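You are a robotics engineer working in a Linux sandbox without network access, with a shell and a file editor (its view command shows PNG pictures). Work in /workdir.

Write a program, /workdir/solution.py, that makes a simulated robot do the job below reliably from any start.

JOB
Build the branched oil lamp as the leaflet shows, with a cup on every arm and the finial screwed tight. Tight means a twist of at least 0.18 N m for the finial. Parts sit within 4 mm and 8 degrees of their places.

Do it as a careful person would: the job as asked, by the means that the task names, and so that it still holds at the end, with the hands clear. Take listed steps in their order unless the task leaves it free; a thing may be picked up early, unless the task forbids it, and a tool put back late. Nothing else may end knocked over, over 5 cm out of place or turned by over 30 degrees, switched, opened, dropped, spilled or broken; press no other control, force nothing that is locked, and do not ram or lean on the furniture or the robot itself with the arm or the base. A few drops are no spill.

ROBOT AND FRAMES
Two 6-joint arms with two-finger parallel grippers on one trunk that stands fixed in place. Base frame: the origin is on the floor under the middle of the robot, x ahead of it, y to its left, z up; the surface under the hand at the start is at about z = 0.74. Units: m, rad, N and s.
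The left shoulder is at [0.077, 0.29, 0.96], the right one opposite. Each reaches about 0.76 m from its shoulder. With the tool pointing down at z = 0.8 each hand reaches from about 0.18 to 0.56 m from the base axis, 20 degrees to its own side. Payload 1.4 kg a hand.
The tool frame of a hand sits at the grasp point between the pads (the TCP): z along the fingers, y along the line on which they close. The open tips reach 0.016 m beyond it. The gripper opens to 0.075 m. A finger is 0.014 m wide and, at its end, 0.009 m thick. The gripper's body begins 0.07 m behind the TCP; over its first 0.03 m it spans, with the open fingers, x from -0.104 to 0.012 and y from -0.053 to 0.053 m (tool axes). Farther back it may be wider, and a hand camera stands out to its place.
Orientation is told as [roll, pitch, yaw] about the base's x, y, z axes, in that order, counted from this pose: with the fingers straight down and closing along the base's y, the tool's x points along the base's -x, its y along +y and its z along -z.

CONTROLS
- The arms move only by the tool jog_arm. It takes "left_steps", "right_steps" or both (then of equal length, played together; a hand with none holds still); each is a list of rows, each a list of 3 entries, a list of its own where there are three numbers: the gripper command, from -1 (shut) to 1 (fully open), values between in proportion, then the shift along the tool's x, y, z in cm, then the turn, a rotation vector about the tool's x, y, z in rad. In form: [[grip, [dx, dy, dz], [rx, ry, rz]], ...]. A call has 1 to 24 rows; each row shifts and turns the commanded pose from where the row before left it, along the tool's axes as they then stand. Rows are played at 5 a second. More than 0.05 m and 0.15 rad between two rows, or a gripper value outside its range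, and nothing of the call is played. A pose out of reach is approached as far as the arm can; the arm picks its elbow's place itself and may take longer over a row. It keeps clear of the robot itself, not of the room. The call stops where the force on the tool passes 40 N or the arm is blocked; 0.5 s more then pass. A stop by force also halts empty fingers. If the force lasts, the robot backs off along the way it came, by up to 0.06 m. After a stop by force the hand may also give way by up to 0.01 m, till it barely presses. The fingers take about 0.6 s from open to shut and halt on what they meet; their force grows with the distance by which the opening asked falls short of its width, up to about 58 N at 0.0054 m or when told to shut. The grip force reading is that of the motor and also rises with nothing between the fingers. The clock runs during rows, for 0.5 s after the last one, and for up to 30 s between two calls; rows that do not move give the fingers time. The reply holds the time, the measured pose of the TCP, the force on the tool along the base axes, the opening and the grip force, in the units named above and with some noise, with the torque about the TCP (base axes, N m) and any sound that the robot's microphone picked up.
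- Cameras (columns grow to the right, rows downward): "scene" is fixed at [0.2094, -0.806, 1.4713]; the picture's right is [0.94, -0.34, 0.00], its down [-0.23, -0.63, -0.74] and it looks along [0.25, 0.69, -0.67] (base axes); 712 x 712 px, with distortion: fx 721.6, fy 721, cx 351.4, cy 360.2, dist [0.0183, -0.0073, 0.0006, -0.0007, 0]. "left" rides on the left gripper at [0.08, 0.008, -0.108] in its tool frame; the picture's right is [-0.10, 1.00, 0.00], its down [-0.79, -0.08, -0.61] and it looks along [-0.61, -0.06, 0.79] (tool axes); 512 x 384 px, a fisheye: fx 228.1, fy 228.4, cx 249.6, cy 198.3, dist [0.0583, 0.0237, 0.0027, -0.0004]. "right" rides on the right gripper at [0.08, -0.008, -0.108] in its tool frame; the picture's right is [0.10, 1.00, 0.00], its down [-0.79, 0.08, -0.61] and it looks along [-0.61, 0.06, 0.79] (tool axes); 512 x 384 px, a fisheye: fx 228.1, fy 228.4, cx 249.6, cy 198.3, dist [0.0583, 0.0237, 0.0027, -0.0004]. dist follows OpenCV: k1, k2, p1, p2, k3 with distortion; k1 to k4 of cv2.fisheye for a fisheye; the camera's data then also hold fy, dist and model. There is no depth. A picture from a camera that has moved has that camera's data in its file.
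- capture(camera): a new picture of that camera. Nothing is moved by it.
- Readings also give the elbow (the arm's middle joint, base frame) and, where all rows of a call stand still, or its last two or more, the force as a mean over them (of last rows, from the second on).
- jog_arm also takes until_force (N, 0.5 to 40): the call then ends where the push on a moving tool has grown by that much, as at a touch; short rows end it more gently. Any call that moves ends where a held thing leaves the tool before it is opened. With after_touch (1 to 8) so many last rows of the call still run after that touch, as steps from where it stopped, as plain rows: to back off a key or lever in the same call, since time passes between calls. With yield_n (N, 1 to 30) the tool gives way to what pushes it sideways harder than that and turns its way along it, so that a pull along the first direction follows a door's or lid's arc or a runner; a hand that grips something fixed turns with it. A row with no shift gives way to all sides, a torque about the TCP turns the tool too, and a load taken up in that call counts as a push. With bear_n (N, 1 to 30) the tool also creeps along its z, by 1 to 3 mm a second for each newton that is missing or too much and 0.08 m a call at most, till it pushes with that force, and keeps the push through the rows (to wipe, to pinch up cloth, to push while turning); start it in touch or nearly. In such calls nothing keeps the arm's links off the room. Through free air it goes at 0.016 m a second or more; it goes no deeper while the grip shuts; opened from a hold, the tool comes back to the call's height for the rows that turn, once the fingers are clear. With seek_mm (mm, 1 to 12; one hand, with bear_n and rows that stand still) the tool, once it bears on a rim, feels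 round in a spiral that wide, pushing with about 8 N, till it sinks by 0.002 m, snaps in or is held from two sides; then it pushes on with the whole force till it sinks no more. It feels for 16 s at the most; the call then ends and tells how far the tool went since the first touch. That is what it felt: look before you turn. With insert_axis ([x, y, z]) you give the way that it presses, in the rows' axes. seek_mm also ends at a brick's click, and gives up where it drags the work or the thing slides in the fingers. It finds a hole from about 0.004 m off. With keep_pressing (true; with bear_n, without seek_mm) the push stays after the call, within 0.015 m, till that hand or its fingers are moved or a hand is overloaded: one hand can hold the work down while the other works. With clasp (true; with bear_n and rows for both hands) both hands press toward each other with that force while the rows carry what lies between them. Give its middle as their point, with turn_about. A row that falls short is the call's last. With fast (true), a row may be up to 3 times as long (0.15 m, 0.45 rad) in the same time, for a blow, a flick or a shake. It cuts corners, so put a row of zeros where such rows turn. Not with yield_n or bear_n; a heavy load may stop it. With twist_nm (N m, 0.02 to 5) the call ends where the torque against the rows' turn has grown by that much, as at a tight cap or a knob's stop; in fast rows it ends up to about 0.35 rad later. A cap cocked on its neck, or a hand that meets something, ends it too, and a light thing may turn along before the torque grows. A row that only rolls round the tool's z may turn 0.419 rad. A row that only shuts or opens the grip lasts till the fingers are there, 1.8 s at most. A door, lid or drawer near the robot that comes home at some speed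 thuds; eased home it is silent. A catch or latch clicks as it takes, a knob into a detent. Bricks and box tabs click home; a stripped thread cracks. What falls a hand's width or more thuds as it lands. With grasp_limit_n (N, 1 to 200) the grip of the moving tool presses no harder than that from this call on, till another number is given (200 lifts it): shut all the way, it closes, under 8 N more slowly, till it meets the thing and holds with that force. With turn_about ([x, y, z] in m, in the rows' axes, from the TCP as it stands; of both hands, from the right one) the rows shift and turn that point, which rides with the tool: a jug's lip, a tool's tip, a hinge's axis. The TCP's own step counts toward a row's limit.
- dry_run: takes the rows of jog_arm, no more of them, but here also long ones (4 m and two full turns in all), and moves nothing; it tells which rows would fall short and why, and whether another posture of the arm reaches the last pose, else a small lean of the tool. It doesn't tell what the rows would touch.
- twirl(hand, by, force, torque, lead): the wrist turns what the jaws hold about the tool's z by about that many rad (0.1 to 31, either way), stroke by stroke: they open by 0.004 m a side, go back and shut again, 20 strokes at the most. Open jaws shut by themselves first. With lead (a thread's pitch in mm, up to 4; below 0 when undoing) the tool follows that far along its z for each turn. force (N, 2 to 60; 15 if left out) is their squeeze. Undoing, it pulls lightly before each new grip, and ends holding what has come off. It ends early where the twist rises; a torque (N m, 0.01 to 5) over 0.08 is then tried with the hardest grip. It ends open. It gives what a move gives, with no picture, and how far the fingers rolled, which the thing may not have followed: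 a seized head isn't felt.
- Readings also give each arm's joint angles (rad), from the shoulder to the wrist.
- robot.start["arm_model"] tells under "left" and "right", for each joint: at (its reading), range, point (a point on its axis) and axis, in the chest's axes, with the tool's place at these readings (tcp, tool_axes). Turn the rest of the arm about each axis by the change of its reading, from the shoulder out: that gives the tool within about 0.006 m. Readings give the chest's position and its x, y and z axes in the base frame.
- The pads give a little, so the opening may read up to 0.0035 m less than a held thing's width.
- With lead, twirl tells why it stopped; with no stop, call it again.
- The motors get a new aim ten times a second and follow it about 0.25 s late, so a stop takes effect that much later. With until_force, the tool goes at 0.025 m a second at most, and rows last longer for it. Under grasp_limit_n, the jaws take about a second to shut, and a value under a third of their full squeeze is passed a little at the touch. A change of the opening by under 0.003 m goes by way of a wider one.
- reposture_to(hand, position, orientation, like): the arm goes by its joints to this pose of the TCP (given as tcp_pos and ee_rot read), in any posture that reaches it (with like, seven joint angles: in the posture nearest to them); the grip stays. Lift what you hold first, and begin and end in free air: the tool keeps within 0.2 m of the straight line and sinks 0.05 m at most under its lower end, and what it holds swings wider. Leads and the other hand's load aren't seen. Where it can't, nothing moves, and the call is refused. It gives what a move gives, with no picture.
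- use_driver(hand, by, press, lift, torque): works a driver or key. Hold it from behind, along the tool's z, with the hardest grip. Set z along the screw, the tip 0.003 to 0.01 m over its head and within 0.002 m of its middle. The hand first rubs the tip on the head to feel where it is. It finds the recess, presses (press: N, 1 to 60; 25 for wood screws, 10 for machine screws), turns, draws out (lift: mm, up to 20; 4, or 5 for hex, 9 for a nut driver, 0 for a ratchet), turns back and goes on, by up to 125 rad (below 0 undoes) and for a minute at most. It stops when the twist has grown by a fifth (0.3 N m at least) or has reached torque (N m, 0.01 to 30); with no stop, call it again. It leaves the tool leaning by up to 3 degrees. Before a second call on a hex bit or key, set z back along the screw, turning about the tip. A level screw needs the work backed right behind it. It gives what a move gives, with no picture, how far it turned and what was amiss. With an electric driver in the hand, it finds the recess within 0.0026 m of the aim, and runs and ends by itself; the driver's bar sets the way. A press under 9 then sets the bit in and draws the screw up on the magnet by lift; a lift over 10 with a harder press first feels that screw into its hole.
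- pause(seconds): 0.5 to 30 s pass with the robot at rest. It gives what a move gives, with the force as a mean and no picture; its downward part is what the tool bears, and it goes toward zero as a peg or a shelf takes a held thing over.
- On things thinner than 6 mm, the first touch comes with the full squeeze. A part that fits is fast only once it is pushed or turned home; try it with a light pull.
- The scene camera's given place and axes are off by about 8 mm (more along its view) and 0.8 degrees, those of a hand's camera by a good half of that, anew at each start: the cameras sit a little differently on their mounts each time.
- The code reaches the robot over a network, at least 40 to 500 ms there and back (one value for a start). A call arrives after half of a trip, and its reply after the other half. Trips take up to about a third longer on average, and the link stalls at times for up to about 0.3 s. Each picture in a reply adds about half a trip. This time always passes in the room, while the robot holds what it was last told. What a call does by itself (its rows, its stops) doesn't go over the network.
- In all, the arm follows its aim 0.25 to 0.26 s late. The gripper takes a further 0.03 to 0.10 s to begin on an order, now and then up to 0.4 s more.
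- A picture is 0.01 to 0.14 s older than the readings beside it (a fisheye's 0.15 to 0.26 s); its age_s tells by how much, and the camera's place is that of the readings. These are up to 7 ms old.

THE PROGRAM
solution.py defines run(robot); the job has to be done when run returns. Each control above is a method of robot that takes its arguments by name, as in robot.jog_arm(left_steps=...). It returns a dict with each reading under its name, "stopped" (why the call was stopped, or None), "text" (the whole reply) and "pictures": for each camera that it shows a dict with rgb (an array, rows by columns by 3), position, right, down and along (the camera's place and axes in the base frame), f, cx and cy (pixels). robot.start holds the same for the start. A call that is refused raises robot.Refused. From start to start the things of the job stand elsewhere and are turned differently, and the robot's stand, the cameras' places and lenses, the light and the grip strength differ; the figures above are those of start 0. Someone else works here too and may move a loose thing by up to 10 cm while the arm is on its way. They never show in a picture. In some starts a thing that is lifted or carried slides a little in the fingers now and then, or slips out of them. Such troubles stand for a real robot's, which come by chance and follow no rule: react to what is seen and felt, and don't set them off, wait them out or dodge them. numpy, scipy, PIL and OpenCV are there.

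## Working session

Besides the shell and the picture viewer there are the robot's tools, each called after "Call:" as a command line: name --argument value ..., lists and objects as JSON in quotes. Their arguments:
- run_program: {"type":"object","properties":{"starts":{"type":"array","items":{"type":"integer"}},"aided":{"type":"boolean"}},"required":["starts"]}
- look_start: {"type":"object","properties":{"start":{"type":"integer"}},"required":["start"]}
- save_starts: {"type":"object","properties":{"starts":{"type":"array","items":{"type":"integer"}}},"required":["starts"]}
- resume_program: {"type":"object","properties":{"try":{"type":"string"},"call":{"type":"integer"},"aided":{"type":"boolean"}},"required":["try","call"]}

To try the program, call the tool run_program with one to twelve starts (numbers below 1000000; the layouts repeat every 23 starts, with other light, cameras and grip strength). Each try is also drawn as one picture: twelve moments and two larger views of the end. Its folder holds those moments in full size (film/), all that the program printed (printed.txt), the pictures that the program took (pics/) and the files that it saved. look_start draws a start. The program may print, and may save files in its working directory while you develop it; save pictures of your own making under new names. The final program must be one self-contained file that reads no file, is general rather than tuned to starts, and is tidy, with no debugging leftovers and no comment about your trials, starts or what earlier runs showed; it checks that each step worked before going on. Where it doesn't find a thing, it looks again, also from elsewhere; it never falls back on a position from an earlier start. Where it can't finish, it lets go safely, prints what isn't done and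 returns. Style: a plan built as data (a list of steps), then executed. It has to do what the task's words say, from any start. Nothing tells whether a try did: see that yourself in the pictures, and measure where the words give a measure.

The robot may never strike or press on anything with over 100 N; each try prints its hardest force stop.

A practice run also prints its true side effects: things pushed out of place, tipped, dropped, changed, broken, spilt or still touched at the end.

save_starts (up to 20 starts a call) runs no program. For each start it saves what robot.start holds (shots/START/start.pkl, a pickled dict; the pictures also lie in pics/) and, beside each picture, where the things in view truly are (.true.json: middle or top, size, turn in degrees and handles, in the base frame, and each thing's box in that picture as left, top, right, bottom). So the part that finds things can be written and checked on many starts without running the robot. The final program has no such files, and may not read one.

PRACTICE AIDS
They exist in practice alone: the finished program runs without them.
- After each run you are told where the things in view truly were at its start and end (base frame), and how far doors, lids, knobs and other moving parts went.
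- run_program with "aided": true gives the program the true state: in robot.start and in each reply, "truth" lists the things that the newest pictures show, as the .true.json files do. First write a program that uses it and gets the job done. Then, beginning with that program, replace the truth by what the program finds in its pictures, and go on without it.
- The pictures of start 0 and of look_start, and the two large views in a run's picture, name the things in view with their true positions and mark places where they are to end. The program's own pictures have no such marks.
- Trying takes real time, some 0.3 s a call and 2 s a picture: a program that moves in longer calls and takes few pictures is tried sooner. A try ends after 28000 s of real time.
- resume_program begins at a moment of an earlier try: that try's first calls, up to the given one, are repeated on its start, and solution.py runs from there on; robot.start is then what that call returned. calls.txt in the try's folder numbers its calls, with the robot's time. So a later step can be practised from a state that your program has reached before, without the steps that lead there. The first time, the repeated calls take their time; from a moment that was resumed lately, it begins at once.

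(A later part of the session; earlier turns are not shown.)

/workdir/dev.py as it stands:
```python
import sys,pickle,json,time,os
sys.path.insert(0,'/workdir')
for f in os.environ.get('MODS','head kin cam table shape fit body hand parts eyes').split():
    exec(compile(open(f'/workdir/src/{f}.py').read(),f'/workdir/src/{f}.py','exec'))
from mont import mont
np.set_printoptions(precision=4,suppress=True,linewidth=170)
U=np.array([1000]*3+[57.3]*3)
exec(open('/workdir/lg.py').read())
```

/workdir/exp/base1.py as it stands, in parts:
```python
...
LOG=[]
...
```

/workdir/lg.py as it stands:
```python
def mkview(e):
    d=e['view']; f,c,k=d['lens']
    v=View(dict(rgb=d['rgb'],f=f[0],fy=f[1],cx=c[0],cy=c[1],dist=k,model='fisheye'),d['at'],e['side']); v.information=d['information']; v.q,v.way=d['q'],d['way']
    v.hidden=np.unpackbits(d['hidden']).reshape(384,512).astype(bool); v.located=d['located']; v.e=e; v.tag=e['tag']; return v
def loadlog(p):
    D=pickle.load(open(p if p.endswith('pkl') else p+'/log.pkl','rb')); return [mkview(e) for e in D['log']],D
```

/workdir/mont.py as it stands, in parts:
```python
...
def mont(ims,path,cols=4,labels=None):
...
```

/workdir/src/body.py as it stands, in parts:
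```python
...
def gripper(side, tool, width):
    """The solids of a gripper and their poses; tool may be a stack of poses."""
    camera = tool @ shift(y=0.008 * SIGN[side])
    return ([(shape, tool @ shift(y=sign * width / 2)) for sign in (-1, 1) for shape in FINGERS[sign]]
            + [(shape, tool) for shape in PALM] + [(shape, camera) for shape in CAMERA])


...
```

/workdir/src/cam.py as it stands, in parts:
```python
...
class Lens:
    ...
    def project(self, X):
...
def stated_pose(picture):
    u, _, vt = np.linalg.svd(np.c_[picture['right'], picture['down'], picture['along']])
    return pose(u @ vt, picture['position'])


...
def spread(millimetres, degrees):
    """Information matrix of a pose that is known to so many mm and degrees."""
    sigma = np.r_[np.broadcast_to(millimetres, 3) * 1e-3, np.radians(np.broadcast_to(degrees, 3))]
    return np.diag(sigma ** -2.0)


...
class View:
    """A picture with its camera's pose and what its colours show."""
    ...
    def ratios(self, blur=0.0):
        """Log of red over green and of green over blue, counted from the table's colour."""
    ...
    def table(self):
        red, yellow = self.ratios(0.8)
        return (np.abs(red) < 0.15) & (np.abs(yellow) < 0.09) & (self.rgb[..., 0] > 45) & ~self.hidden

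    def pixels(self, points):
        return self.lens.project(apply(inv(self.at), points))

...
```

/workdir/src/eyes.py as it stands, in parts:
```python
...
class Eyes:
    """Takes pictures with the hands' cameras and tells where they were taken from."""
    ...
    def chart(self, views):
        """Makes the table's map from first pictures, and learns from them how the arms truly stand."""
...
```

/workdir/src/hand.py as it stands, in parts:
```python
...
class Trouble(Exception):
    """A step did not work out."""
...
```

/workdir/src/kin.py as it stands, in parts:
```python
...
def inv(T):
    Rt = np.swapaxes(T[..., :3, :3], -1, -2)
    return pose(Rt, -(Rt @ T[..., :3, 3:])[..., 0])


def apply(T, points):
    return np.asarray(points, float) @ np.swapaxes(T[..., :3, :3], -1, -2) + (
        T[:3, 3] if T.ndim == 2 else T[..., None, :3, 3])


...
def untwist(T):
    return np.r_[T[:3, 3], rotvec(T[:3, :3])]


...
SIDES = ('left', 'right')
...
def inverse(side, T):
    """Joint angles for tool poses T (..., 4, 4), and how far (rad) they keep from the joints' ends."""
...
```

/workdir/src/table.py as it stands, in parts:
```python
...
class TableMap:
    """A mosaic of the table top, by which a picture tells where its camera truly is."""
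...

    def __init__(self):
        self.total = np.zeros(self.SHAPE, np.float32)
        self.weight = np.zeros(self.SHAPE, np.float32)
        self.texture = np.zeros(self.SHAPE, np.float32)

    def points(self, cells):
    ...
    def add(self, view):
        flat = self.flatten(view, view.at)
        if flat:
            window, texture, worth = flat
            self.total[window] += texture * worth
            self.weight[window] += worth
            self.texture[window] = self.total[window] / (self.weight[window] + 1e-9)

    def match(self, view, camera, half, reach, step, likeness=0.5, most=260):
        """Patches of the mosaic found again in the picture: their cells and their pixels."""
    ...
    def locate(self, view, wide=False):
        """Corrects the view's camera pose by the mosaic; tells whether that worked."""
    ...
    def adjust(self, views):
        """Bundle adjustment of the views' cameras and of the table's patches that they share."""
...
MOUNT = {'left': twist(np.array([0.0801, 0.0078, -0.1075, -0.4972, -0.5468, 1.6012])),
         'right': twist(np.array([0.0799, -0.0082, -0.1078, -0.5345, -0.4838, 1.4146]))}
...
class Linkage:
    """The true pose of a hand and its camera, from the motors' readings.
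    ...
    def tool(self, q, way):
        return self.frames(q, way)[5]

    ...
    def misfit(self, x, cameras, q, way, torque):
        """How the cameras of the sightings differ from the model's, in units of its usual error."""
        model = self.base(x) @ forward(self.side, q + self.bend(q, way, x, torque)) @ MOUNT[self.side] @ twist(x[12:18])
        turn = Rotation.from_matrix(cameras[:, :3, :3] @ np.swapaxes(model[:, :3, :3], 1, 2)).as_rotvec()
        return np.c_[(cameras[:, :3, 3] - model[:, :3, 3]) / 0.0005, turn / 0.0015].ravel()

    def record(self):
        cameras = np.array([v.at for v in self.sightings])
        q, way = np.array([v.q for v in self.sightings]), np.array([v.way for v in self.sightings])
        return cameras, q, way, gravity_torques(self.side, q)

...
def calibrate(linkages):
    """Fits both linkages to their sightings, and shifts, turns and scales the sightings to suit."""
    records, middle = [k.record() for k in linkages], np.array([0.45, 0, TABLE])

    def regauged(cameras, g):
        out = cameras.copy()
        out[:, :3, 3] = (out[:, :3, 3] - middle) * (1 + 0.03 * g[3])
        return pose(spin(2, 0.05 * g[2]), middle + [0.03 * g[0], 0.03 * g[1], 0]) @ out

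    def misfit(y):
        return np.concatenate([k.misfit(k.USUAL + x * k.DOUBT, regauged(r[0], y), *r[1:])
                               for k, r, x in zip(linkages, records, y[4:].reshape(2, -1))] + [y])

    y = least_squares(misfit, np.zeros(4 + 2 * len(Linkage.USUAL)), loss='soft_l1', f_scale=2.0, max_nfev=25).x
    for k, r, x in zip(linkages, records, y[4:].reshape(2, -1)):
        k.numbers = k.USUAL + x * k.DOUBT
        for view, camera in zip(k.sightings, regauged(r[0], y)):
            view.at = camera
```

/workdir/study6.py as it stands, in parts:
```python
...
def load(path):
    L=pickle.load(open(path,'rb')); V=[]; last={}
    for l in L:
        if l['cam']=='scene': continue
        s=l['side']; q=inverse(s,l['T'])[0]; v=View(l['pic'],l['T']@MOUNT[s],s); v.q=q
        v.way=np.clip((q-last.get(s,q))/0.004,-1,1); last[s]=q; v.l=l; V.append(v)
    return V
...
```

```bash
cd /workdir; cat src/parts.py src/eyes.py exp/base1.py; cat dim.py; cat mont.py; cat mock.py; ls exp runs; cat exp/e5.py
```

```text
# ---------------------------------------------------------------- the parts (mm; each stands on its origin)

SOCKET = 21.0


def arm_bends(reach):
    return np.array([(0, 6.7), (0.326 * reach, 17.3), (0.62 * reach, 7), (reach - 5.5, 7), (reach - 1.6, 8.6),
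                     (reach, 12.5), (reach, 21.5)])


def lamp_arm(reach):
    """An arm; its origin is where the block sits on the hub, and x points to the cup."""
    bends, shape = arm_bends(reach), box(7, 7, (-15.7, 0)) + box(11.2, 11.2, (0, 15.1))
    for a, b in zip(bends, bends[1:]):
        shape += tube(a, b, 3.45)
    seat = turned([(0, 21), (5, 21), (9.4, 22.7), (9.4, 24.5), (2.8, 24.5), (2.8, 32), (0, 32)])
    return (shape + seat.placed(shift(x=reach / 1000))).tidied()


def hub(lobes):
    turns = [pose(spin(2, 2 * np.pi * k / lobes)) for k in range(lobes)]
    lobe = [(26.2, -11.1), (28.2, -10.3), (29.1, -8.2), (29.1, 8.2), (28.2, 10.3), (26.2, 11.1), (11.1, 11.1)]
    corners = np.vstack([lobe[:7 if lobes == 4 else 6] @ T[:2, :2].T for T in turns])
    body = sum((box(58, 22, (0, 18)).placed(T) for T in turns[:lobes // 2]), Shape()).tidied()
    holes = sum((square_hole(SOCKET, 7.7, 18).placed(T) for T in turns), square_hole(0, 8.9, 18))
    return Shape(body.solids, body.skin, prism_edges(corners, 0, 17.7)) + holes


def rod(side=8.0, taper=195.6, neck=201.8, top=217.6):
    square = np.array([(-1, -1), (1, -1), (1, 1), (-1, 1)]) / 2
    cone = np.vstack([np.c_[square * side, [taper] * 4], np.c_[square * 5.8, [neck] * 4]]) / 1000
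    thread = turned([(0, neck), (3.7, neck), (3.7, top - 1.2), (2.7, top), (0, top)])
    return (box(side, side, (19, taper)) + convex(cone) + thread).tidied()


SHAPES = {
    'foot': turned([(0, 0), (73, 0), (73, 7.5), (45, 14.3), (12, 20), (0, 20)], 0.006),
    'rod': rod(),
    'dish': turned([(0, 0), (52, 0), (60, 6), (62, 11), (60.5, 11), (52, 3), (12, 3), (12, 22), (6, 22), (6, 18)], 0.005),
    'short baluster': turned([(0, 0), (12, 0), (12.4, 3.3), (16.7, 9), (17.9, 15), (17, 20), (11.9, 27), (12.3, 30),
                              (6.1, 30), (6.1, 26)]),
    'tall baluster': turned([(0, 0), (12.4, 0), (12.4, 2.7), (9.4, 9), (9.2, 17.5), (13.2, 26), (13.4, 33.3), (9.4, 41.8),
                             (9.2, 51.3), (12.2, 56.4), (12.5, 60), (6.1, 60), (6.1, 56)]),
    'cross hub': hub(4),
    'straight hub': hub(2),
    'long arm': lamp_arm(85),
    'short arm': lamp_arm(48.6),
    'cup': turned([(0, 0), (9.5, 0), (9.2, 1.8), (7.2, 4.5), (7.6, 8.9), (15.4, 12.3), (19.4, 18.2), (20.5, 26.5),
                   (19.6, 27.8), (18, 22), (8, 13), (0, 12)]),
    'bowl': turned([(0, 0), (12.3, 0), (12.3, 2.3), (9.3, 8), (9.7, 15.7), (22.1, 23), (25.8, 28.1), (26.6, 36.8),
                    (25.4, 36.8), (20, 26), (9.5, 24), (9.5, 36.6), (6.2, 36.6), (6.2, 33)]),
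    'finial': turned([(0, 0), (13.4, 0), (13.8, 11.8), (8.7, 16.4), (8.3, 18.1), (11.1, 24.2), (7.6, 33.4), (1.3, 45), (0, 45)]),
}


# ---------------------------------------------------------------- looking

SURVEY = np.radians([[59, 1, 104, 73, 115, -83], [47, 15, 93, 30, 103, -106], [25, 37, 48, 72, 125, 94],
                     [2, -19, 115, 63, 75, 43], [-31, 34, 59, 72, 71, 95], [-40, 23, 78, 34, 90, 97],
                     [-1, 34, 53, 73, 69, -74], [-29, -21, 115, 65, 78, -79], [-36, 37, 46, 78, 74, -91],
                     [-60, 18, 72, 68, 68, -91]])
PARKED = np.radians([-50, -10, 100, 65, 90, 0])


class Eyes:
    """Takes pictures with the hands' cameras and tells where they were taken from."""

    def __init__(self, robot, hands):
        self.robot, self.hands, self.map = robot, hands, None

    def capture(self, hand):
        picture = self.robot.capture(camera=hand.side)['pictures'][hand.side]
        view = View(picture, hand.tool @ hand.linkage.mount, hand.side)
        view.q, view.way, hand.lens = hand.q, hand.way, view.lens
        own = hand.solids()
        view.robot = own[:6] + own[8:] + hand.other.solids()
        view.robot += [(h.load.shape, h.tool @ h.linkage.mount @ h.load.at) for h in self.hands if h.load]
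        covered = np.zeros(view.hidden.shape, np.uint8)
        for shape, at in view.robot:
            X = apply(inv(view.at) @ at, shape.skin)
            X = X[X[:, 2] > 0.15 * np.linalg.norm(X, axis=1)]
            if len(X) > 2:
                cv2.fillConvexPoly(covered, cv2.convexHull(view.lens.project(X).round().astype(np.int32)), 1)
        view.hidden = cv2.dilate(covered, np.ones((7, 7), np.uint8)) > 0
        return view

    def chart(self, views):
        """Makes the table's map from first pictures, and learns from them how the arms truly stand."""
        self.map = TableMap()
        placed = [max(views[:4], key=lambda v: v.table().sum())]
        self.map.add(placed[0])
        for view in views + views:
            if view not in placed and self.map.locate(view, wide=True):
                self.map.add(view)
                placed.append(view)
        if any(sum(v.side == hand.side for v in placed) < 4 for hand in self.hands):
            raise Trouble('the pictures of the table do not fit together')
        for _ in range(2):
            self.map.adjust(placed)
            for hand in self.hands:
                hand.linkage.sightings = [v for v in placed if v.side == hand.side]
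            calibrate([hand.linkage for hand in self.hands])
            self.map = TableMap()
            for view in placed:
                self.map.add(view)
        for view in placed:
            view.information = spread(0.4, 0.08)
        return placed

    def look(self, hand):
        """A new picture; where the table tells its place, the hand's place is corrected too."""
        view = self.capture(hand)
        view.information = spread(1.5, 0.3)
        if self.map.locate(view):
            hand.linkage.sightings.append(view)
            hand.offset = view.at @ inv(hand.linkage.tool(hand.q, hand.way) @ hand.linkage.mount)
        return view

    def viewpoint(self, hand, target, obstacles, blockers, distance, liking, radius=0.03):
        """Joint angles from which the hand's camera sees the target freely, from a direction that is liked."""
        rng, n = np.random.default_rng(len(hand.linkage.sightings)), 6000
        q = rng.uniform(Q_LOW + 0.15, Q_HIGH - 0.15, (n, 6))
        q[:, :3], q[:, 3] = (0, 0, 1.5), rng.uniform(-1.0, 2.1, n)
        heading = np.arctan2(*(target - shoulder(hand.side))[1::-1])
        q[:, 0] = -SIGN[hand.side] * heading + rng.uniform(-0.6, 0.6, n)
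        cameras = forward(hand.side, q) @ hand.linkage.mount
        span = distance * (1 + 0.9 * rng.random(n) ** 2)
        rim = np.minimum(radius / span * 228, 70)
        pixels = np.c_[rng.uniform(150, 350, n), rng.uniform(12 + rim, 160 - rim)]
        toward = -np.einsum('nij,nj->ni', cameras[:, :3, :3], hand.lens.rays(pixels))
        cameras[:, :3, 3] = target + span[:, None] * toward
        q, reach = hand.linkage.joints(cameras @ inv(hand.linkage.mount))
        cost = np.log(span / distance) - liking(toward) + 0.5 * np.linalg.norm((q - hand.q) * hand.LEVER, axis=1)
        order = np.nonzero((reach > 0.12) & (cameras[:, 2, 3] > TABLE + 0.035))[0]
        probes = target + np.vstack([np.zeros(3), 0.3 * radius * np.eye(3), -0.3 * radius * np.eye(3)[:2]])
        for k in order[np.argsort(cost[order])][:250]:
            if any(shape.hides(apply(inv(at), probes), apply(inv(at), cameras[k, :3, 3])).any() for shape, at in blockers):
                continue
            if hand.room(obstacles, q[k:k + 1], enough=0.016)[0] >= 0.016:
                yield q[k]
import pickle, time
LOG=[]
np.set_printoptions(precision=4,suppress=True,linewidth=170)
U=np.array([1000]*3+[57.3]*3)
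def keep(view,tag,hand,**k):
    LOG.append(dict(tag=tag,side=hand.side,view=dict(rgb=view.rgb,lens=(view.lens.f,view.lens.c,view.lens.k),at=view.at,information=view.information,q=view.q,way=view.way,located=view.marks is not None,hidden=np.packbits(view.hidden)),
        hands={h.side:dict(q=h.q,way=h.way,width=h.width,tool=h.tool,numbers=h.linkage.numbers,command=h.command) for h in (hand,hand.other)},**k))
def save(**k): pickle.dump(dict(log=LOG,**k),open('log.pkl','wb'))
def robot_cloud(hand): return (np.vstack([skin_of(hand.other.solids()),TRUNK]),0.015)
def begin(robot):
    hands=[Hand(robot,s) for s in SIDES]; hands[0].other,hands[1].other=hands[1],hands[0]
    eyes=Eyes(robot,hands); views=[]
    roof=np.vstack([box((250,650),(-280,150),(950,958),0.02).skin,box((650,660),1600,(740,1200),0.03).skin])
    t0=time.time()
    print('park',hands[1].travel(PARKED,Obstacles((roof,0),robot_cloud(hands[1]))))
    for h in hands:
        O=Obstacles((roof,0),robot_cloud(h))
        for q in SURVEY:
            if h.travel(q,O): views.append(eyes.capture(h))
            else: print('no survey pose',np.degrees(q),h.reply['text'][-300:])
        h.travel(PARKED,O)
    print('survey',time.time()-t0); t0=time.time()
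    placed=eyes.chart(views); print('chart',time.time()-t0,len(placed),len(views))
    for v in placed: keep(v,'survey',hands[SIDES.index(v.side)])
    return hands,eyes,placed
def tool_pose(pitch=0,yaw=0,p=(0,0,0),roll=0):
    return pose(spin(2,np.radians(yaw))@spin(1,-np.radians(pitch))@spin(0,np.radians(roll))@DOWN,p)
exec(open('/workdir/dev.py').read()); exec(open('crops.py').read())
import copy
class B:
    def __init__(s,at,info): s.at,s.information=at,info
UP=spread((20,20,0.4),(0.1,0.1,30))
def near(V,c,n,dmax=0.33,r=0.01):
    out=[]
    for v in V:
        d=np.linalg.norm(c-v.at[:3,3]); X=apply(inv(v.at),c[None]); uv=v.lens.project(X)
        if d<dmax and X[0,2]>0 and sample(v.clear,uv)[0]>.9 and sample(v.hidden.astype(np.float32),uv)[0]<.1 and sample(v.brass,uv+np.array([[0,0],[3,0],[0,3],[-3,0],[0,-3],[8,8],[-8,-8],[8,-8],[-8,8]])).max()>=r: out.append((d,id(v),v))
    return [v for _,_,v in sorted(out)[:n]]
def blockers(v):
    return gripper(v.side,v.at@inv(MOUNT[v.side]),0.075)[:6]
def sight(V,shape,b,brass=True):
    S=[]
    for v in V:
        v.shades; v.clear; w=copy.copy(v); w.information=spread(1,0.15) if getattr(v,'located',True) else spread(3,0.6)
        S.append(Sighting(w,shape,[(w,True),(b,False)],blockers(w),brass))
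    return S
def overlay(s,px=380,half=None,found=True):
    T=s.relative(); c=apply(T,s.shape.middle); half=half or s.shape.radius*1.15
    z=unit(c); up=T[:3,2] if abs(T[:3,2]@z)<0.97 else T[:3,0]; y=-unit(up-z*(z@up)); x=np.cross(y,z)
    u,w=np.meshgrid(*[np.linspace(-half,half,px)]*2)
    im=cv2.remap(s.view.rgb,s.view.lens.project(c+u[...,None]*x+w[...,None]*y).astype(np.float32),None,cv2.INTER_CUBIC)
    def to(d): d=d*(np.linalg.norm(c)/(d@z))[:,None]; return ((np.c_[d@x,d@y]+half)*(px-1)/2/half).round().astype(int)
    if found:
        for p,b,st in zip(to(s.view.lens.rays(s.found)),s.bare,s.strength):
            if st>0.04: cv2.circle(im,tuple(p.tolist()),1,(255,0,255) if b else (0,128,255),-1)
    for p in to(apply(T,s.shape.edges[s.index,0])): cv2.circle(im,tuple(p.tolist()),1,(0,255,0),-1)
    return im
_pieces=pieces
def dimfit(make,x0,sd,groups,rounds=4,reach=2.5):
    """groups: list of (sightings, body)"""
    global pieces
    x=np.array(x0,float); sd=np.broadcast_to(sd,x.shape)*1.0
    tid=Shape.tidied; 
    for r in range(rounds):
        rec=[]; masks=[]
        def p1(l,s): n=_pieces(l,s); rec.append(n); return n
        pieces=p1; sh=make(x); pieces=_pieces
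        D=[]
        for k in range(len(x)):
            if sd[k]==0: D.append(np.zeros((len(sh.edges),3))); continue
            s2=make(x+0.002*np.eye(len(x))[k]); d,i=cKDTree(np.c_[s2.edges[:,0],0.001*s2.edges[:,1],0.001*(s2.edges[:,2]+s2.edges[:,3])]).query(np.c_[sh.edges[:,0],0.001*sh.edges[:,1],0.001*(sh.edges[:,2]+sh.edges[:,3])])
            D.append((s2.edges[i,0]-sh.edges[:,0])/0.002*(d<2e-5)[:,None])
        D=np.array(D); H=np.diag(1/np.maximum(sd,1e-4)**2); g=H@(x-x0); R=[]
        for S,b,info in groups:
            b.information=info
            for s in S: s.shape=sh; s.view.information=spread(1,0.15) if getattr(s.view,'located',True) else spread(3,.6)
            fit(S,(reach*1.5,reach) if r==0 else (reach,))
            n=len(x); m=n+6+6*len(S); HH=np.zeros((m,m)); gg=np.zeros(m); HH[n:n+6,n:n+6]=info
            for j,s in enumerate(S):
                k=n+6+6*j; HH[k:k+6,k:k+6]=spread(.7,.12) if getattr(s.view,'located',True) else spread(3,.6)
                miss,J=s.misses(); A=np.zeros((len(miss),m)); A[:,k:k+6]=J[0]; A[:,n:n+6]=J[1]; A[:,:n]=np.einsum('kni,ni->nk',D[:,s.index],J[1][:,:3])
                w=s.share*np.clip(s.strength/0.1,0,1)**2/(1+(miss/(1.2 if r<2 else .7))**2)**2/0.25
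                HH+=A.T@(A*w[:,None]); gg+=A.T@(miss*w); R.append(np.c_[miss,s.bare,s.strength])
            Kk=HH[:n,n:]@np.linalg.inv(HH[n:,n:]); H+=HH[:n,:n]-Kk@HH[n:,:n]; g+=gg[:n]-Kk@gg[n:]
        x=x-np.linalg.solve(H,g)
    R=np.vstack(R); R=R[R[:,2]>.06]
    print('   mad bare %.2f (%d) other %.2f (%d)'%(1.48*np.median(np.abs(R[R[:,1]>0,0])) if (R[:,1]>0).any() else 0,(R[:,1]>0).sum(),1.48*np.median(np.abs(R[R[:,1]==0,0])),(R[:,1]==0).sum()))
    return x,np.sqrt(np.diag(np.linalg.inv(H)))
import sys,pickle,cv2,numpy as np
def mont(ims,path,cols=4,labels=None):
    ims=[im.copy() for im in ims]
    h=max(i.shape[0] for i in ims); w=max(i.shape[1] for i in ims)
    rows=(len(ims)+cols-1)//cols
    out=np.zeros((rows*h,cols*w,3),np.uint8)
    for k,im in enumerate(ims):
        y,x=(k//cols)*h,(k%cols)*w
        out[y:y+im.shape[0],x:x+im.shape[1]]=im if im.ndim==3 else im[...,None]
        if labels: cv2.putText(out,str(labels[k]),(x+4,y+16),0,0.55,(0,255,255),1,cv2.LINE_AA)
    cv2.imwrite(path,out[...,::-1])
if __name__=='__main__':
    L=pickle.load(open(sys.argv[1],'rb')); idx=eval(sys.argv[2]) if len(sys.argv)>2 else range(len(L))
    mont([L[i]['pic']['rgb'] for i in idx],'v/m.png',int(sys.argv[3]) if len(sys.argv)>3 else 4,[f"{i} {L[i]['tag']}" for i in idx])
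import pickle,numpy as np,solution as S
class Mock:
    class Refused(Exception): pass
    def __init__(s,n=0):
        s.start=pickle.load(open(f'/workdir/shots/{n}/start.pkl','rb')); s.r=dict(s.start); s.calls=0
        s.T={k:S.pose(S.Rotation.from_euler('xyz',s.r[k+'_ee_rot']).as_matrix()@S.DOWN,s.r[k+'_tcp_pos']) for k in S.SIDES}
    def jog_arm(s,**k):
        s.calls+=1
        for side in S.SIDES:
            for g,d,r in k.get(side+'_steps',[]):
                assert np.linalg.norm(d)<=5 and np.linalg.norm(r)<=0.15
                s.T[side]=s.T[side]@S.twist(np.r_[np.array(d)/100,r]); s.r[side+'_width']=0.0375*(g+1)
            s.r[side+'_tcp_pos']=s.T[side][:3,3]; s.r[side+'_ee_rot']=S.Rotation.from_matrix(s.T[side][:3,:3]@S.DOWN).as_euler('xyz')
        return dict(s.r,stopped=None,text='')
    def capture(s,camera): return s.start
if __name__=='__main__':
    import json
    m=Mock(); m.start['truth']=json.load(open('shots/0/pics/000_scene.true.json'))['things']
    def chart(self,v): self.map=S.TableMap(); return v
    S.Eyes.chart=chart; S.save=lambda **k:0
    S.run(m); print(m.calls)
exp:
base0.py
base1.py
e1.py
e2.py
e3.py
e4.py
e5.py

runs:
003_start0
004_start0
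005_start0
005_start16
005_start5
006_start0
007_start1
008_start23
008_start24
008_start25
008_start26
008_start27
008_start28
008_start29
008_start30
008_start31
008_start32
008_start33
008_start34
def run(robot):
  try:
    import io,contextlib
    f=io.StringIO()
    with contextlib.redirect_stdout(f): hands,eyes,views=begin(robot)
    open('out.txt','w').write(f.getvalue())
  finally: save(truth=robot.start.get('truth'))
```

View /workdir/start0/pics/000_scene.png

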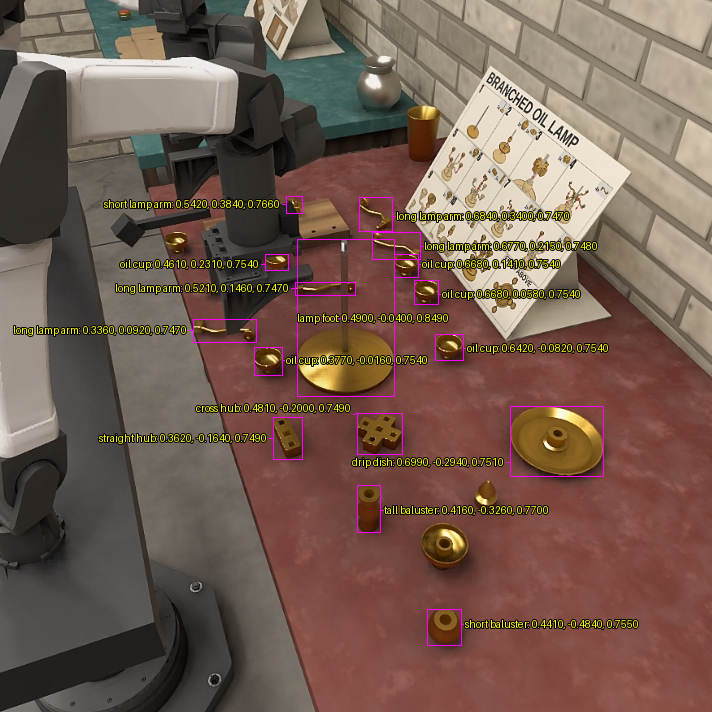

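```bash
cd /workdir; ls runs/008_start27 runs/008_start27/pics | head -60; cat runs/008_start27/out.txt; cat runs/008_start27/calls.txt | cut -c1-150 | head -30; cat runs/008_start27/pics/002*json
```

```text
runs/008_start27:
calls.txt
film
film.png
log.pkl
pics
printed.txt
solution.py

runs/008_start27/pics:
000_left.json
000_left.png
000_right.json
000_right.png
000_scene.json
000_scene.png
004_left.json
004_left.png
006_left.json
006_left.png
010_left.json
010_left.png
012_left.json
012_left.png
015_left.json
015_left.png
017_left.json
017_left.png
021_left.json
021_left.png
023_left.json
023_left.png
026_left.json
026_left.png
028_left.json
028_left.png
034_right.json
034_right.png
036_right.json
036_right.png
040_right.json
040_right.png
042_right.json
042_right.png
045_right.json
045_right.png
048_right.json
048_right.png
052_right.json
052_right.png
054_right.json
054_right.png
057_right.json
057_right.png
059_right.json
059_right.png
1 2.5 s jog_arm
2 7.3 s jog_arm
3 7.5 s capture
4 10.0 s jog_arm
5 10.3 s capture
6 16.0 s jog_arm
7 17.8 s jog_arm
8 18.1 s capture
9 20.9 s jog_arm
10 21.2 s capture
11 24.7 s jog_arm
12 24.9 s capture
13 27.2 s jog_arm
14 27.5 s capture
15 33.3 s jog_arm
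16 34.9 s jog_arm
17 35.2 s capture
18 38.2 s jog_arm
19 38.5 s capture
20 41.2 s jog_arm
21 41.5 s capture
22 43.7 s jog_arm
23 44.0 s capture
24 47.5 s jog_arm
25 53.0 s jog_arm
26 54.4 s jog_arm
27 54.6 s capture
28 57.1 s jog_arm
29 57.4 s capture
30 63.2 s jog_armcat: runs/008_start27/out.txt: No such file or directory
cat: 'runs/008_start27/pics/002*json': No such file or directory
```

```bash
cd /workdir; cat runs/008_start27/pics/004_left.json; python3 -c "
import cv2,glob
from mont import mont
f=sorted(glob.glob('runs/008_start27/pics/0[0-9][0-9]_[lr]*.png'))[2:]
mont([cv2.resize(cv2.imread(p)[...,::-1],None,fx=.6,fy=.6,interpolation=cv2.INTER_AREA) for p in f],'v/m.png',5,[p[-13:-4] for p in f])
"
```

```text
{"position": [0.3196, 0.1367, 1.1411], "right": [0.5388, -0.8413, 0.0431], "down": [-0.8254, -0.5169, 0.2269], "along": [-0.1686, -0.1578, -0.973], "f": 228.1, "cx": 249.6, "cy": 198.3, "fy": 228.4, "dist": [0.0583, 0.0237, 0.0027, -0.0004], "model": "fisheye", "age_s": 0.248}
```

View /workdir/v/m.png

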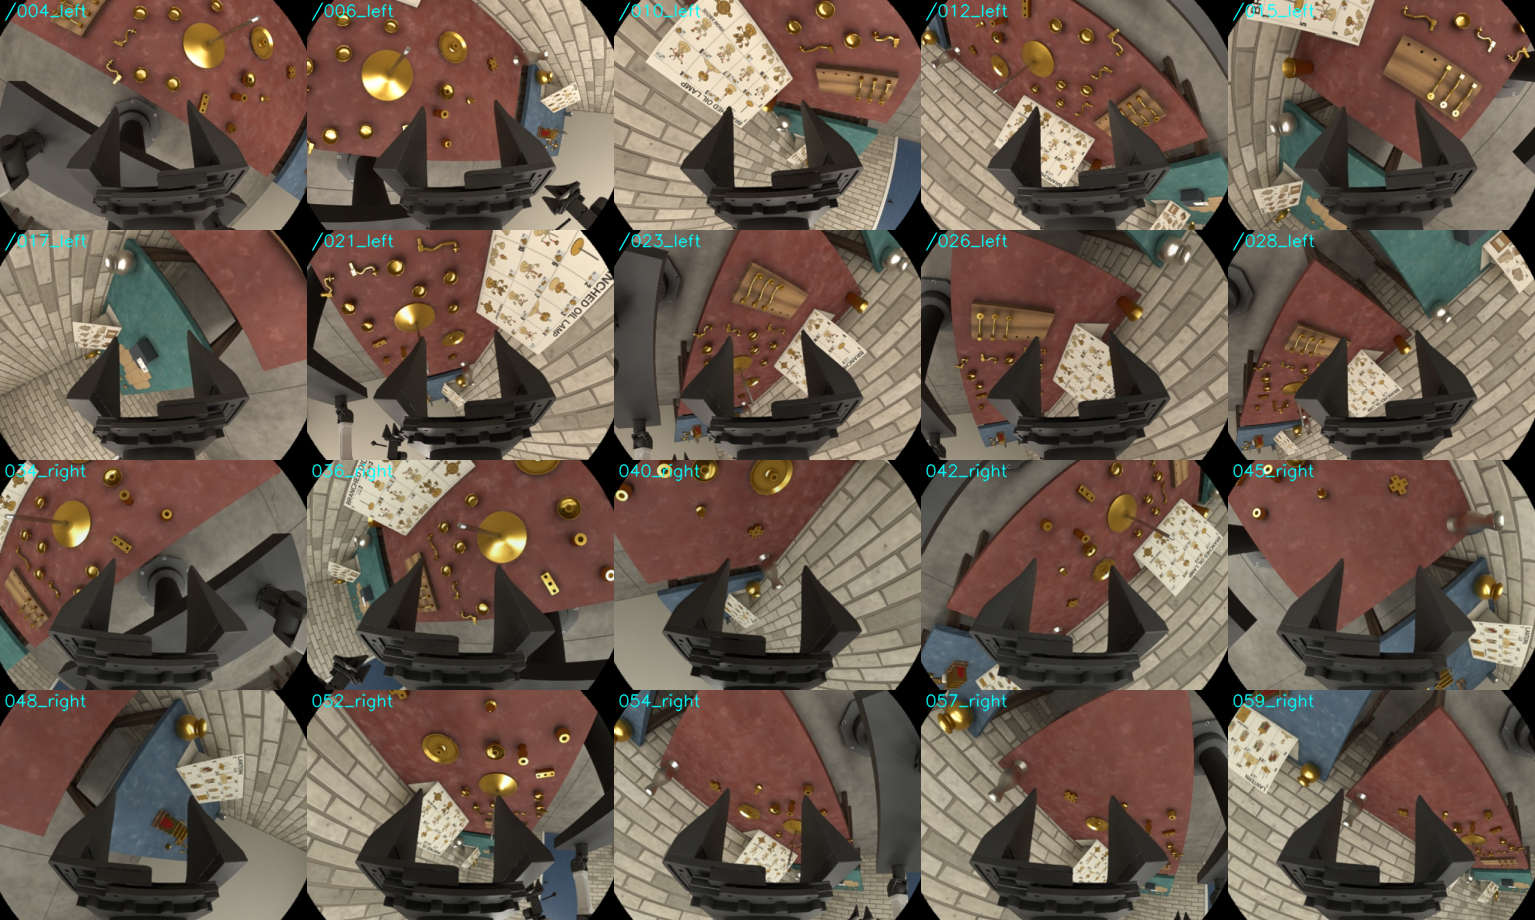

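```bash
cd /workdir; cat > replay.py <<'EOF'
exec(open('/workdir/dev.py').read())
import glob
def rawviews(run):
    V=[]; lastq={}
    for p in sorted(glob.glob(run+'/pics/0[0-9][0-9]_[lr]*.png'))[2:22]:
        side=p.split('_')[-1][:-4]; d=json.load(open(p[:-3]+'json')); d['rgb']=cv2.imread(p)[...,::-1].copy()
        T=stated_pose(d)@inv(MOUNT[side]); q=inverse(side,T)[0]
        way=np.sign(q-lastq.get(side,q)); lastq[side]=q
        L=Linkage(side); v=View(d,L.tool(q,way)@L.mount,side); v.q,v.way=q,way; v.name=p[-13:-4]
        covered=np.zeros(v.hidden.shape,np.uint8)
        for shape,at in gripper(side,L.tool(q,way),0.075)[:6]:
            X=apply(inv(v.at)@at,shape.skin); X=X[X[:,2]>0.15*np.linalg.norm(X,axis=1)]
            if len(X)>2: cv2.fillConvexPoly(covered,cv2.convexHull(v.lens.project(X).round().astype(np.int32)),1)
        v.hidden=cv2.dilate(covered,np.ones((7,7),np.uint8))>0
        V.append(v)
    return V
if __name__=='__main__':
    views=rawviews(sys.argv[1]); M=TableMap()
    placed=[max(views[:4],key=lambda v:v.table().sum())]; M.add(placed[0]); print('first',placed[0].name)
    for v in views+views:
        if v in placed: continue
        a=v.at; ok=M.locate(v,wide=True)
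        c,uv=M.match(v,a,24,48,32)
        print(v.name,ok,v.table().sum(),len(c),untwist(inv(a)@v.at)*U, v.tint)
        if ok: M.add(v); placed.append(v)
EOF
export OMP_NUM_THREADS=1; python3 replay.py runs/008_start27
```

```text
first /006_left
/004_left True 60829 59 [-4.7129  7.417   2.8196 -0.5966  1.3274 -0.7597] (np.float32(0.5053129), np.float32(0.13623142))
/010_left True 32361 34 [ 8.4962 -0.6987  3.9348 -1.6902 -0.7308 -1.4008] (np.float32(0.4845357), np.float32(0.12894225))
/012_left True 48255 40 [ 0.8801  1.4506 -8.5778 -3.5203 -0.7636 -0.1685] (np.float32(0.5070236), np.float32(0.13644326))
/015_left True 46338 23 [ 3.293  27.0012 11.5359  0.8406 -2.9225 -0.8664] (np.float32(0.48765707), np.float32(0.13037229))
/017_left True 29878 26 [-4.4962 22.5344 18.3753  0.8803 -1.5444 -1.2215] (np.float32(0.47912312), np.float32(0.12504578))
/021_left True 44006 53 [ -7.9287 -10.3878 -15.9424  -2.0195   1.4288   2.8838] (np.float32(0.48420906), np.float32(0.13075829))
/023_left True 33604 37 [ -3.6393 -17.4091 -13.0779  -2.1543   2.2856   3.5903] (np.float32(0.5104022), np.float32(0.13683152))
/026_left True 43338 81 [ -7.0669 -10.408  -12.0904  -0.8474   1.6492   3.4658] (np.float32(0.498024), np.float32(0.13262081))
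/028_left True 26146 40 [ -1.0645 -10.7944 -13.1611  -0.8551   1.7612   3.9797] (np.float32(0.50684166), np.float32(0.13696313))
034_right True 57157 70 [ -2.5355 -10.5753  35.4043  -2.7918  -2.2919   1.0378] (np.float32(0.46931887), np.float32(0.12858629))
036_right True 57542 62 [ 5.8354 -8.2926 33.5378 -3.7114 -2.7745  1.3999] (np.float32(0.45616102), np.float32(0.12679625))
040_right False 50728 5 [0. 0. 0. 0. 0. 0.] (np.float32(0.47165108), np.float32(0.13321209))
042_right True 50833 45 [  6.0246 -12.0455  31.5685   2.7486   1.8783   3.4799] (np.float32(0.47941017), np.float32(0.1336999))
045_right False 67830 8 [0. 0. 0. 0. 0. 0.] (np.float32(0.45884943), np.float32(0.12884474))
048_right False 32606 0 [0. 0. 0. 0. 0. 0.] (np.float32(0.4634254), np.float32(0.13167739))
052_right False 55105 5 [0. 0. 0. 0. 0. 0.] (np.float32(0.46045256), np.float32(0.12973928))
054_right False 45231 3 [0. 0. 0. 0. 0. 0.] (np.float32(0.48263144), np.float32(0.13723302))
057_right False 56219 4 [0. 0. 0. 0. 0. 0.] (np.float32(0.46703148), np.float32(0.13063908))
059_right False 33885 1 [0. 0. 0. 0. 0. 0.] (np.float32(0.47476292), np.float32(0.13450885))
040_right False 50728 5 [0. 0. 0. 0. 0. 0.] (np.float32(0.47165108), np.float32(0.13321209))
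045_right False 67830 8 [0. 0. 0. 0. 0. 0.] (np.float32(0.45884943), np.float32(0.12884474))
048_right False 32606 0 [0. 0. 0. 0. 0. 0.] (np.float32(0.4634254), np.float32(0.13167739))
052_right False 55105 5 [0. 0. 0. 0. 0. 0.] (np.float32(0.46045256), np.float32(0.12973928))
054_right False 45231 3 [0. 0. 0. 0. 0. 0.] (np.float32(0.48263144), np.float32(0.13723302))
057_right False 56219 4 [0. 0. 0. 0. 0. 0.] (np.float32(0.46703148), np.float32(0.13063908))
059_right False 33885 1 [0. 0. 0. 0. 0. 0.] (np.float32(0.47476292), np.float32(0.13450885))
```

```bash
cd /workdir; python3 - <<'EOF'
s=open('src/eyes.py').read()
a=s.index("        self.map = TableMap()\n        placed = [max"); b=s.index("        for view in placed:\n            view.information = spread(0.4")
s=s[:a]+'''        placed = [max(views[:4], key=lambda v: v.table().sum())]
        self.map = TableMap(placed)
        for lap in range(4):
            before = len(placed)
            for view in views + views:
                if view not in placed and self.map.locate(view, wide=True):
                    self.map.add(view)
                    placed.append(view)
            if len(placed) < 4 or (lap > 1 and len(placed) == before):
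                break
            self.map.adjust(placed)
            for hand in self.hands:
                hand.linkage.sightings = [v for v in placed if v.side == hand.side]
            calibrate([hand.linkage for hand in self.hands if hand.linkage.sightings])
            self.map = TableMap(placed)
            for hand in self.hands:
                for view in views:
                    if view.side == hand.side and view not in placed:
                        view.at = hand.linkage.tool(view.q, view.way) @ hand.linkage.mount
        if any(len(hand.linkage.sightings) < 5 for hand in self.hands):
            raise Trouble('the pictures of the table do not fit together')
'''+s[b:]
open('src/eyes.py','w').write(s)
s=open('src/table.py').read()
s=s.replace('''    def __init__(self):
        self.total = np.zeros(self.SHAPE, np.float32)
        self.weight = np.zeros(self.SHAPE, np.float32)
        self.texture = np.zeros(self.SHAPE, np.float32)
''','''    def __init__(self, views):
        self.total, self.weight, self.texture = np.zeros((3,) + self.SHAPE, np.float32)
        for view in views:
            self.add(view)
''').replace("y[4:].reshape(2, -1)","y[4:].reshape(len(linkages), -1)").replace("np.zeros(4 + 2 * len(Linkage.USUAL)), loss='soft_l1', f_scale=2.0, max_nfev=25).x","np.zeros(4 + len(linkages) * len(Linkage.USUAL)),\n                      loss='soft_l1', f_scale=2.0, max_nfev=25).x").replace("Fits both linkages","Fits the linkages")
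open('src/table.py','w').write(s)
s=open('replay.py').read()
s=s[:s.index("if __name__")]+'''class FH:
    def __init__(s,side): s.side,s.linkage=side,Linkage(side)
if __name__=='__main__':
  for r in sys.argv[1:]:
    views=rawviews(r); H=[FH(s) for s in SIDES]; E=Eyes(None,H); t=time.time()
    placed=E.chart(views)
    print(r,len(placed),'%.1fs'%(time.time()-t),[(np.sqrt((h.linkage.misfit(h.linkage.numbers,*h.linkage.record())**2).mean()).round(2),np.degrees(h.linkage.numbers[:6]).round(1)) for h in H])
'''
open('replay.py','w').write(s)
EOF
export OMP_NUM_THREADS=1; (python3 replay.py runs/008_start2[3-8] > v/a.txt 2>&1 &  python3 replay.py runs/008_start29 runs/008_start3* > v/b.txt 2>&1; wait); cat v/a.txt v/b.txt | sed 's/np.float64//g; s/array//g'
python3 - <<'EOF'
import json,collections
for n in range(23):
    T=json.load(open(f'/workdir/shots/{n}/pics/000_scene.true.json'))['things']
    if n==0: print(T[0]); print([t for t in T if 'arm' in t['name']][0])
EOF
```

```text
runs/008_start23 20 8.7s [((1.4), ([ 0.3,  0.5, -0.2,  0.4,  0.8, -0.6])), ((0.84), ([-0.1,  0.6,  0.1,  0.5, -0.1,  0.8]))]
runs/008_start24 20 11.8s [((2.21), ([-0.7,  0.8,  0.4,  2.3, -1.7, -1.3])), ((1.07), ([ 0.1,  0.3,  0.2, -0.3, -0.9, -0.5]))]
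runs/008_start25 20 9.6s [((2.32), ([ 0.4,  0.8, -0.2, -1.7, -1. ,  1. ])), ((1.07), ([-0.4,  0.1,  0.3,  1. ,  1.3, -0.4]))]
runs/008_start26 20 9.4s [((4.02), ([ 1.3,  0.2, -1.4, -4.4, -1.9, -2.2])), ((1.1), ([-1.4,  0. , -0.2,  5.3,  1.4,  0.4]))]
runs/008_start27 20 9.5s [((1.52), ([ 0.5,  0.5, -0.6, -3. , -0.9, -0.6])), ((1.1), ([-1.1,  0.1, -0.1,  1. , -2.8,  2.6]))]
runs/008_start28 20 8.2s [((1.39), ([ 0. , -0.2,  0.8, -0.7,  1. , -2.2])), ((0.94), ([ 0.1,  0.2, -0.1,  0.1, -0.4, -2.7]))]
runs/008_start29 20 8.3s [((1.89), ([ 0.4, -0.3,  0.5, -1.7,  0.5, -4.4])), ((1.17), ([-0.3,  0.1,  0.5,  0.7,  0.7,  3.3]))]
runs/008_start30 19 9.1s [((1.98), ([-0.9,  0.3,  0.5, -2.1, -3.7, -0.2])), ((1.4), ([-0.2, -0.3,  0.2, -3. , -1.6,  0.2]))]
runs/008_start31 20 8.7s [((2.24), ([ 0.6,  0.4,  0.8,  1.9,  0.1, -2.2])), ((17.7), ([-0.1,  0.4,  0.9,  2.8,  1. ,  1. ]))]
runs/008_start32 18 8.9s [((1.29), ([-0.1,  1.2,  0.2, -0.1,  0. ,  2.6])), ((1.09), ([-0.5, -0. , -0.5,  0.7, -2.7,  0.6]))]
runs/008_start33 20 9.9s [((1.22), ([-1.1,  0.4,  0.3,  0.6, -2.7,  3. ])), ((1.02), ([ 0.2, -0.3, -0.2, -2.2, -0.5, -1.9]))]
runs/008_start34 20 8.2s [((1.41), ([ 0.4,  0.4, -0.1, -1.1, -0.3, -0.5])), ((0.91), ([-0.9,  0.5, -0.2,  3.3, -2. ,  2.2]))]
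{'name': 'lamp foot', 'centre': [0.49, -0.04, 0.849], 'size': [0.146, 0.146, 0.218], 'yaw': -90.0, 'tilt': 0, 'foot_top_z': [0.74, 0.958], 'box': [297, 239, 394, 396]}
{'name': 'long lamp arm', 'centre': [0.521, 0.146, 0.747], 'size': [0.1, 0.019, 0.049], 'yaw': -10.0, 'tilt': 81, 'foot_top_z': [0.734, 0.76], 'box': [295, 282, 355, 295]}
```

```bash
cd /workdir; export OMP_NUM_THREADS=1; cat > t1.py <<'EOF'
exec(open('replay.py').read().split("if __name__")[0])
for r in sys.argv[1:]:
    views=rawviews(r); H=[FH(s) for s in SIDES]; E=Eyes(None,H); placed=E.chart(views)
    for h in H:
        m=h.linkage.misfit(h.linkage.numbers,*h.linkage.record()).reshape(-1,6)
        print(r,[(v.name[-9:-5].strip('_'),round(float(np.abs(x).max()),1),len(v.marks[0]) if v.marks else 0) for v,x in zip(h.linkage.sightings,m)])
    V,D=loadlog(r)
    for s in SIDES:
        L=Linkage(s); L.sightings=[v for v in V if v.side==s]; L.numbers=V[0].e['hands'][s]['numbers']
        print(' real',np.abs(L.misfit(L.numbers,*L.record()).reshape(-1,6)).max(1).round(1))
EOF
python3 t1.py runs/008_start31 runs/008_start26
```

```text
runs/008_start31 [('/004', 1.0, 0), ('/006', 2.7, 57), ('/010', 1.8, 49), ('/012', 1.7, 79), ('/015', 4.4, 50), ('/018', 8.8, 49), ('/022', 1.7, 51), ('/025', 1.4, 64), ('/027', 1.5, 121), ('/030', 7.5, 128)]
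runs/008_start31 [('035', 4.1, 90), ('037', 1.6, 89), ('041', 2.0, 130), ('044', 1.6, 97), ('046', 3.1, 43), ('049', 71.9, 14), ('053', 1.2, 83), ('056', 1.4, 56), ('058', 2.6, 98), ('061', 2.1, 94)]
 real [1.6 2.2 1.5 1.5 5.1 7.9 1.7 1.1 2.4 5.1]
 real [ 2.8  2.1  1.4  1.   3.2 66.3  1.7  1.4  1.5  1.3]
runs/008_start26 [('/006', 0.8, 0), ('/004', 2.7, 64), ('/010', 6.5, 67), ('/012', 3.2, 121), ('/021', 2.9, 85), ('/023', 4.3, 70), ('/015', 2.0, 80), ('/017', 19.1, 39), ('/026', 2.7, 109), ('/028', 5.1, 70)]
runs/008_start26 [('034', 2.5, 78), ('036', 1.9, 93), ('040', 1.5, 73), ('042', 1.9, 62), ('045', 1.6, 87), ('047', 2.6, 108), ('051', 1.2, 169), ('053', 1.5, 116), ('056', 0.9, 172), ('058', 2.3, 106)]
 real [1.3 0.9 1.4 3.5 1.3 2.8]
 real [1.7 2.4 1.4 1.4]
```

```bash
cd /workdir; export OMP_NUM_THREADS=1; mkdir -p ds; cat > mkds.py <<'EOF'
exec(open('replay.py').read().split("if __name__")[0])
for r in sys.argv[1:]:
    views=rawviews(r); H=[FH(s) for s in SIDES]; E=Eyes(None,H); placed=E.chart(views); LOG=[]
    for h in H:
        m=np.abs(h.linkage.misfit(h.linkage.numbers,*h.linkage.record()).reshape(-1,6)).max(1)
        for v,x in zip(h.linkage.sightings,m):
            if x<12: LOG.append(dict(tag='survey',side=h.side,view=dict(rgb=v.rgb,lens=(v.lens.f,v.lens.c,v.lens.k),at=v.at,information=v.information,q=v.q,way=v.way,located=True,hidden=np.packbits(v.hidden))))
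    n=int(r.split('start')[1])
    pickle.dump(dict(log=LOG,truth=json.load(open(f'shots/{n%23}/pics/000_scene.true.json'))['things']),open(f'ds/{n}.pkl','wb'))
EOF
(python3 mkds.py runs/008_start2[3-8] &  python3 mkds.py runs/008_start29 runs/008_start3*; wait)
cat > t1.py <<'EOF'
exec(open('dev.py').read())
ims=[]
def ortho(v,c,half,z,px=330):
    u,w=np.meshgrid(*[np.linspace(-half,half,px)]*2); P=np.stack([c[0]-w,c[1]-u,np.full_like(u,z)],-1)
    return cv2.remap(v.rgb,v.pixels(P).astype(np.float32),None,cv2.INTER_CUBIC)
V,D=loadlog('ds/27.pkl')
print([(t['name'],t['centre'],t['tilt']) for t in D['truth'] if 'arm' in t['name']])
for k in (2,4,7):
    v=V[k]; ims.append(v.rgb[:260])
    ims.append(np.dstack([np.clip(v.ratios(0.5)[1][:260]*255,0,255)]*3).astype(np.uint8))
mont(ims,'v/m.png',2)
EOF
python3 t1.py
```

```text
[('long lamp arm', [0.374, 0.408, 0.769], 2), ('long lamp arm', [0.414, 0.409, 0.769], 2), ('long lamp arm', [0.454, 0.409, 0.769], 2), ('long lamp arm', [0.592, 0.285, 0.747], 81), ('short lamp arm', [0.412, 0.24, 0.747], 81)]
```

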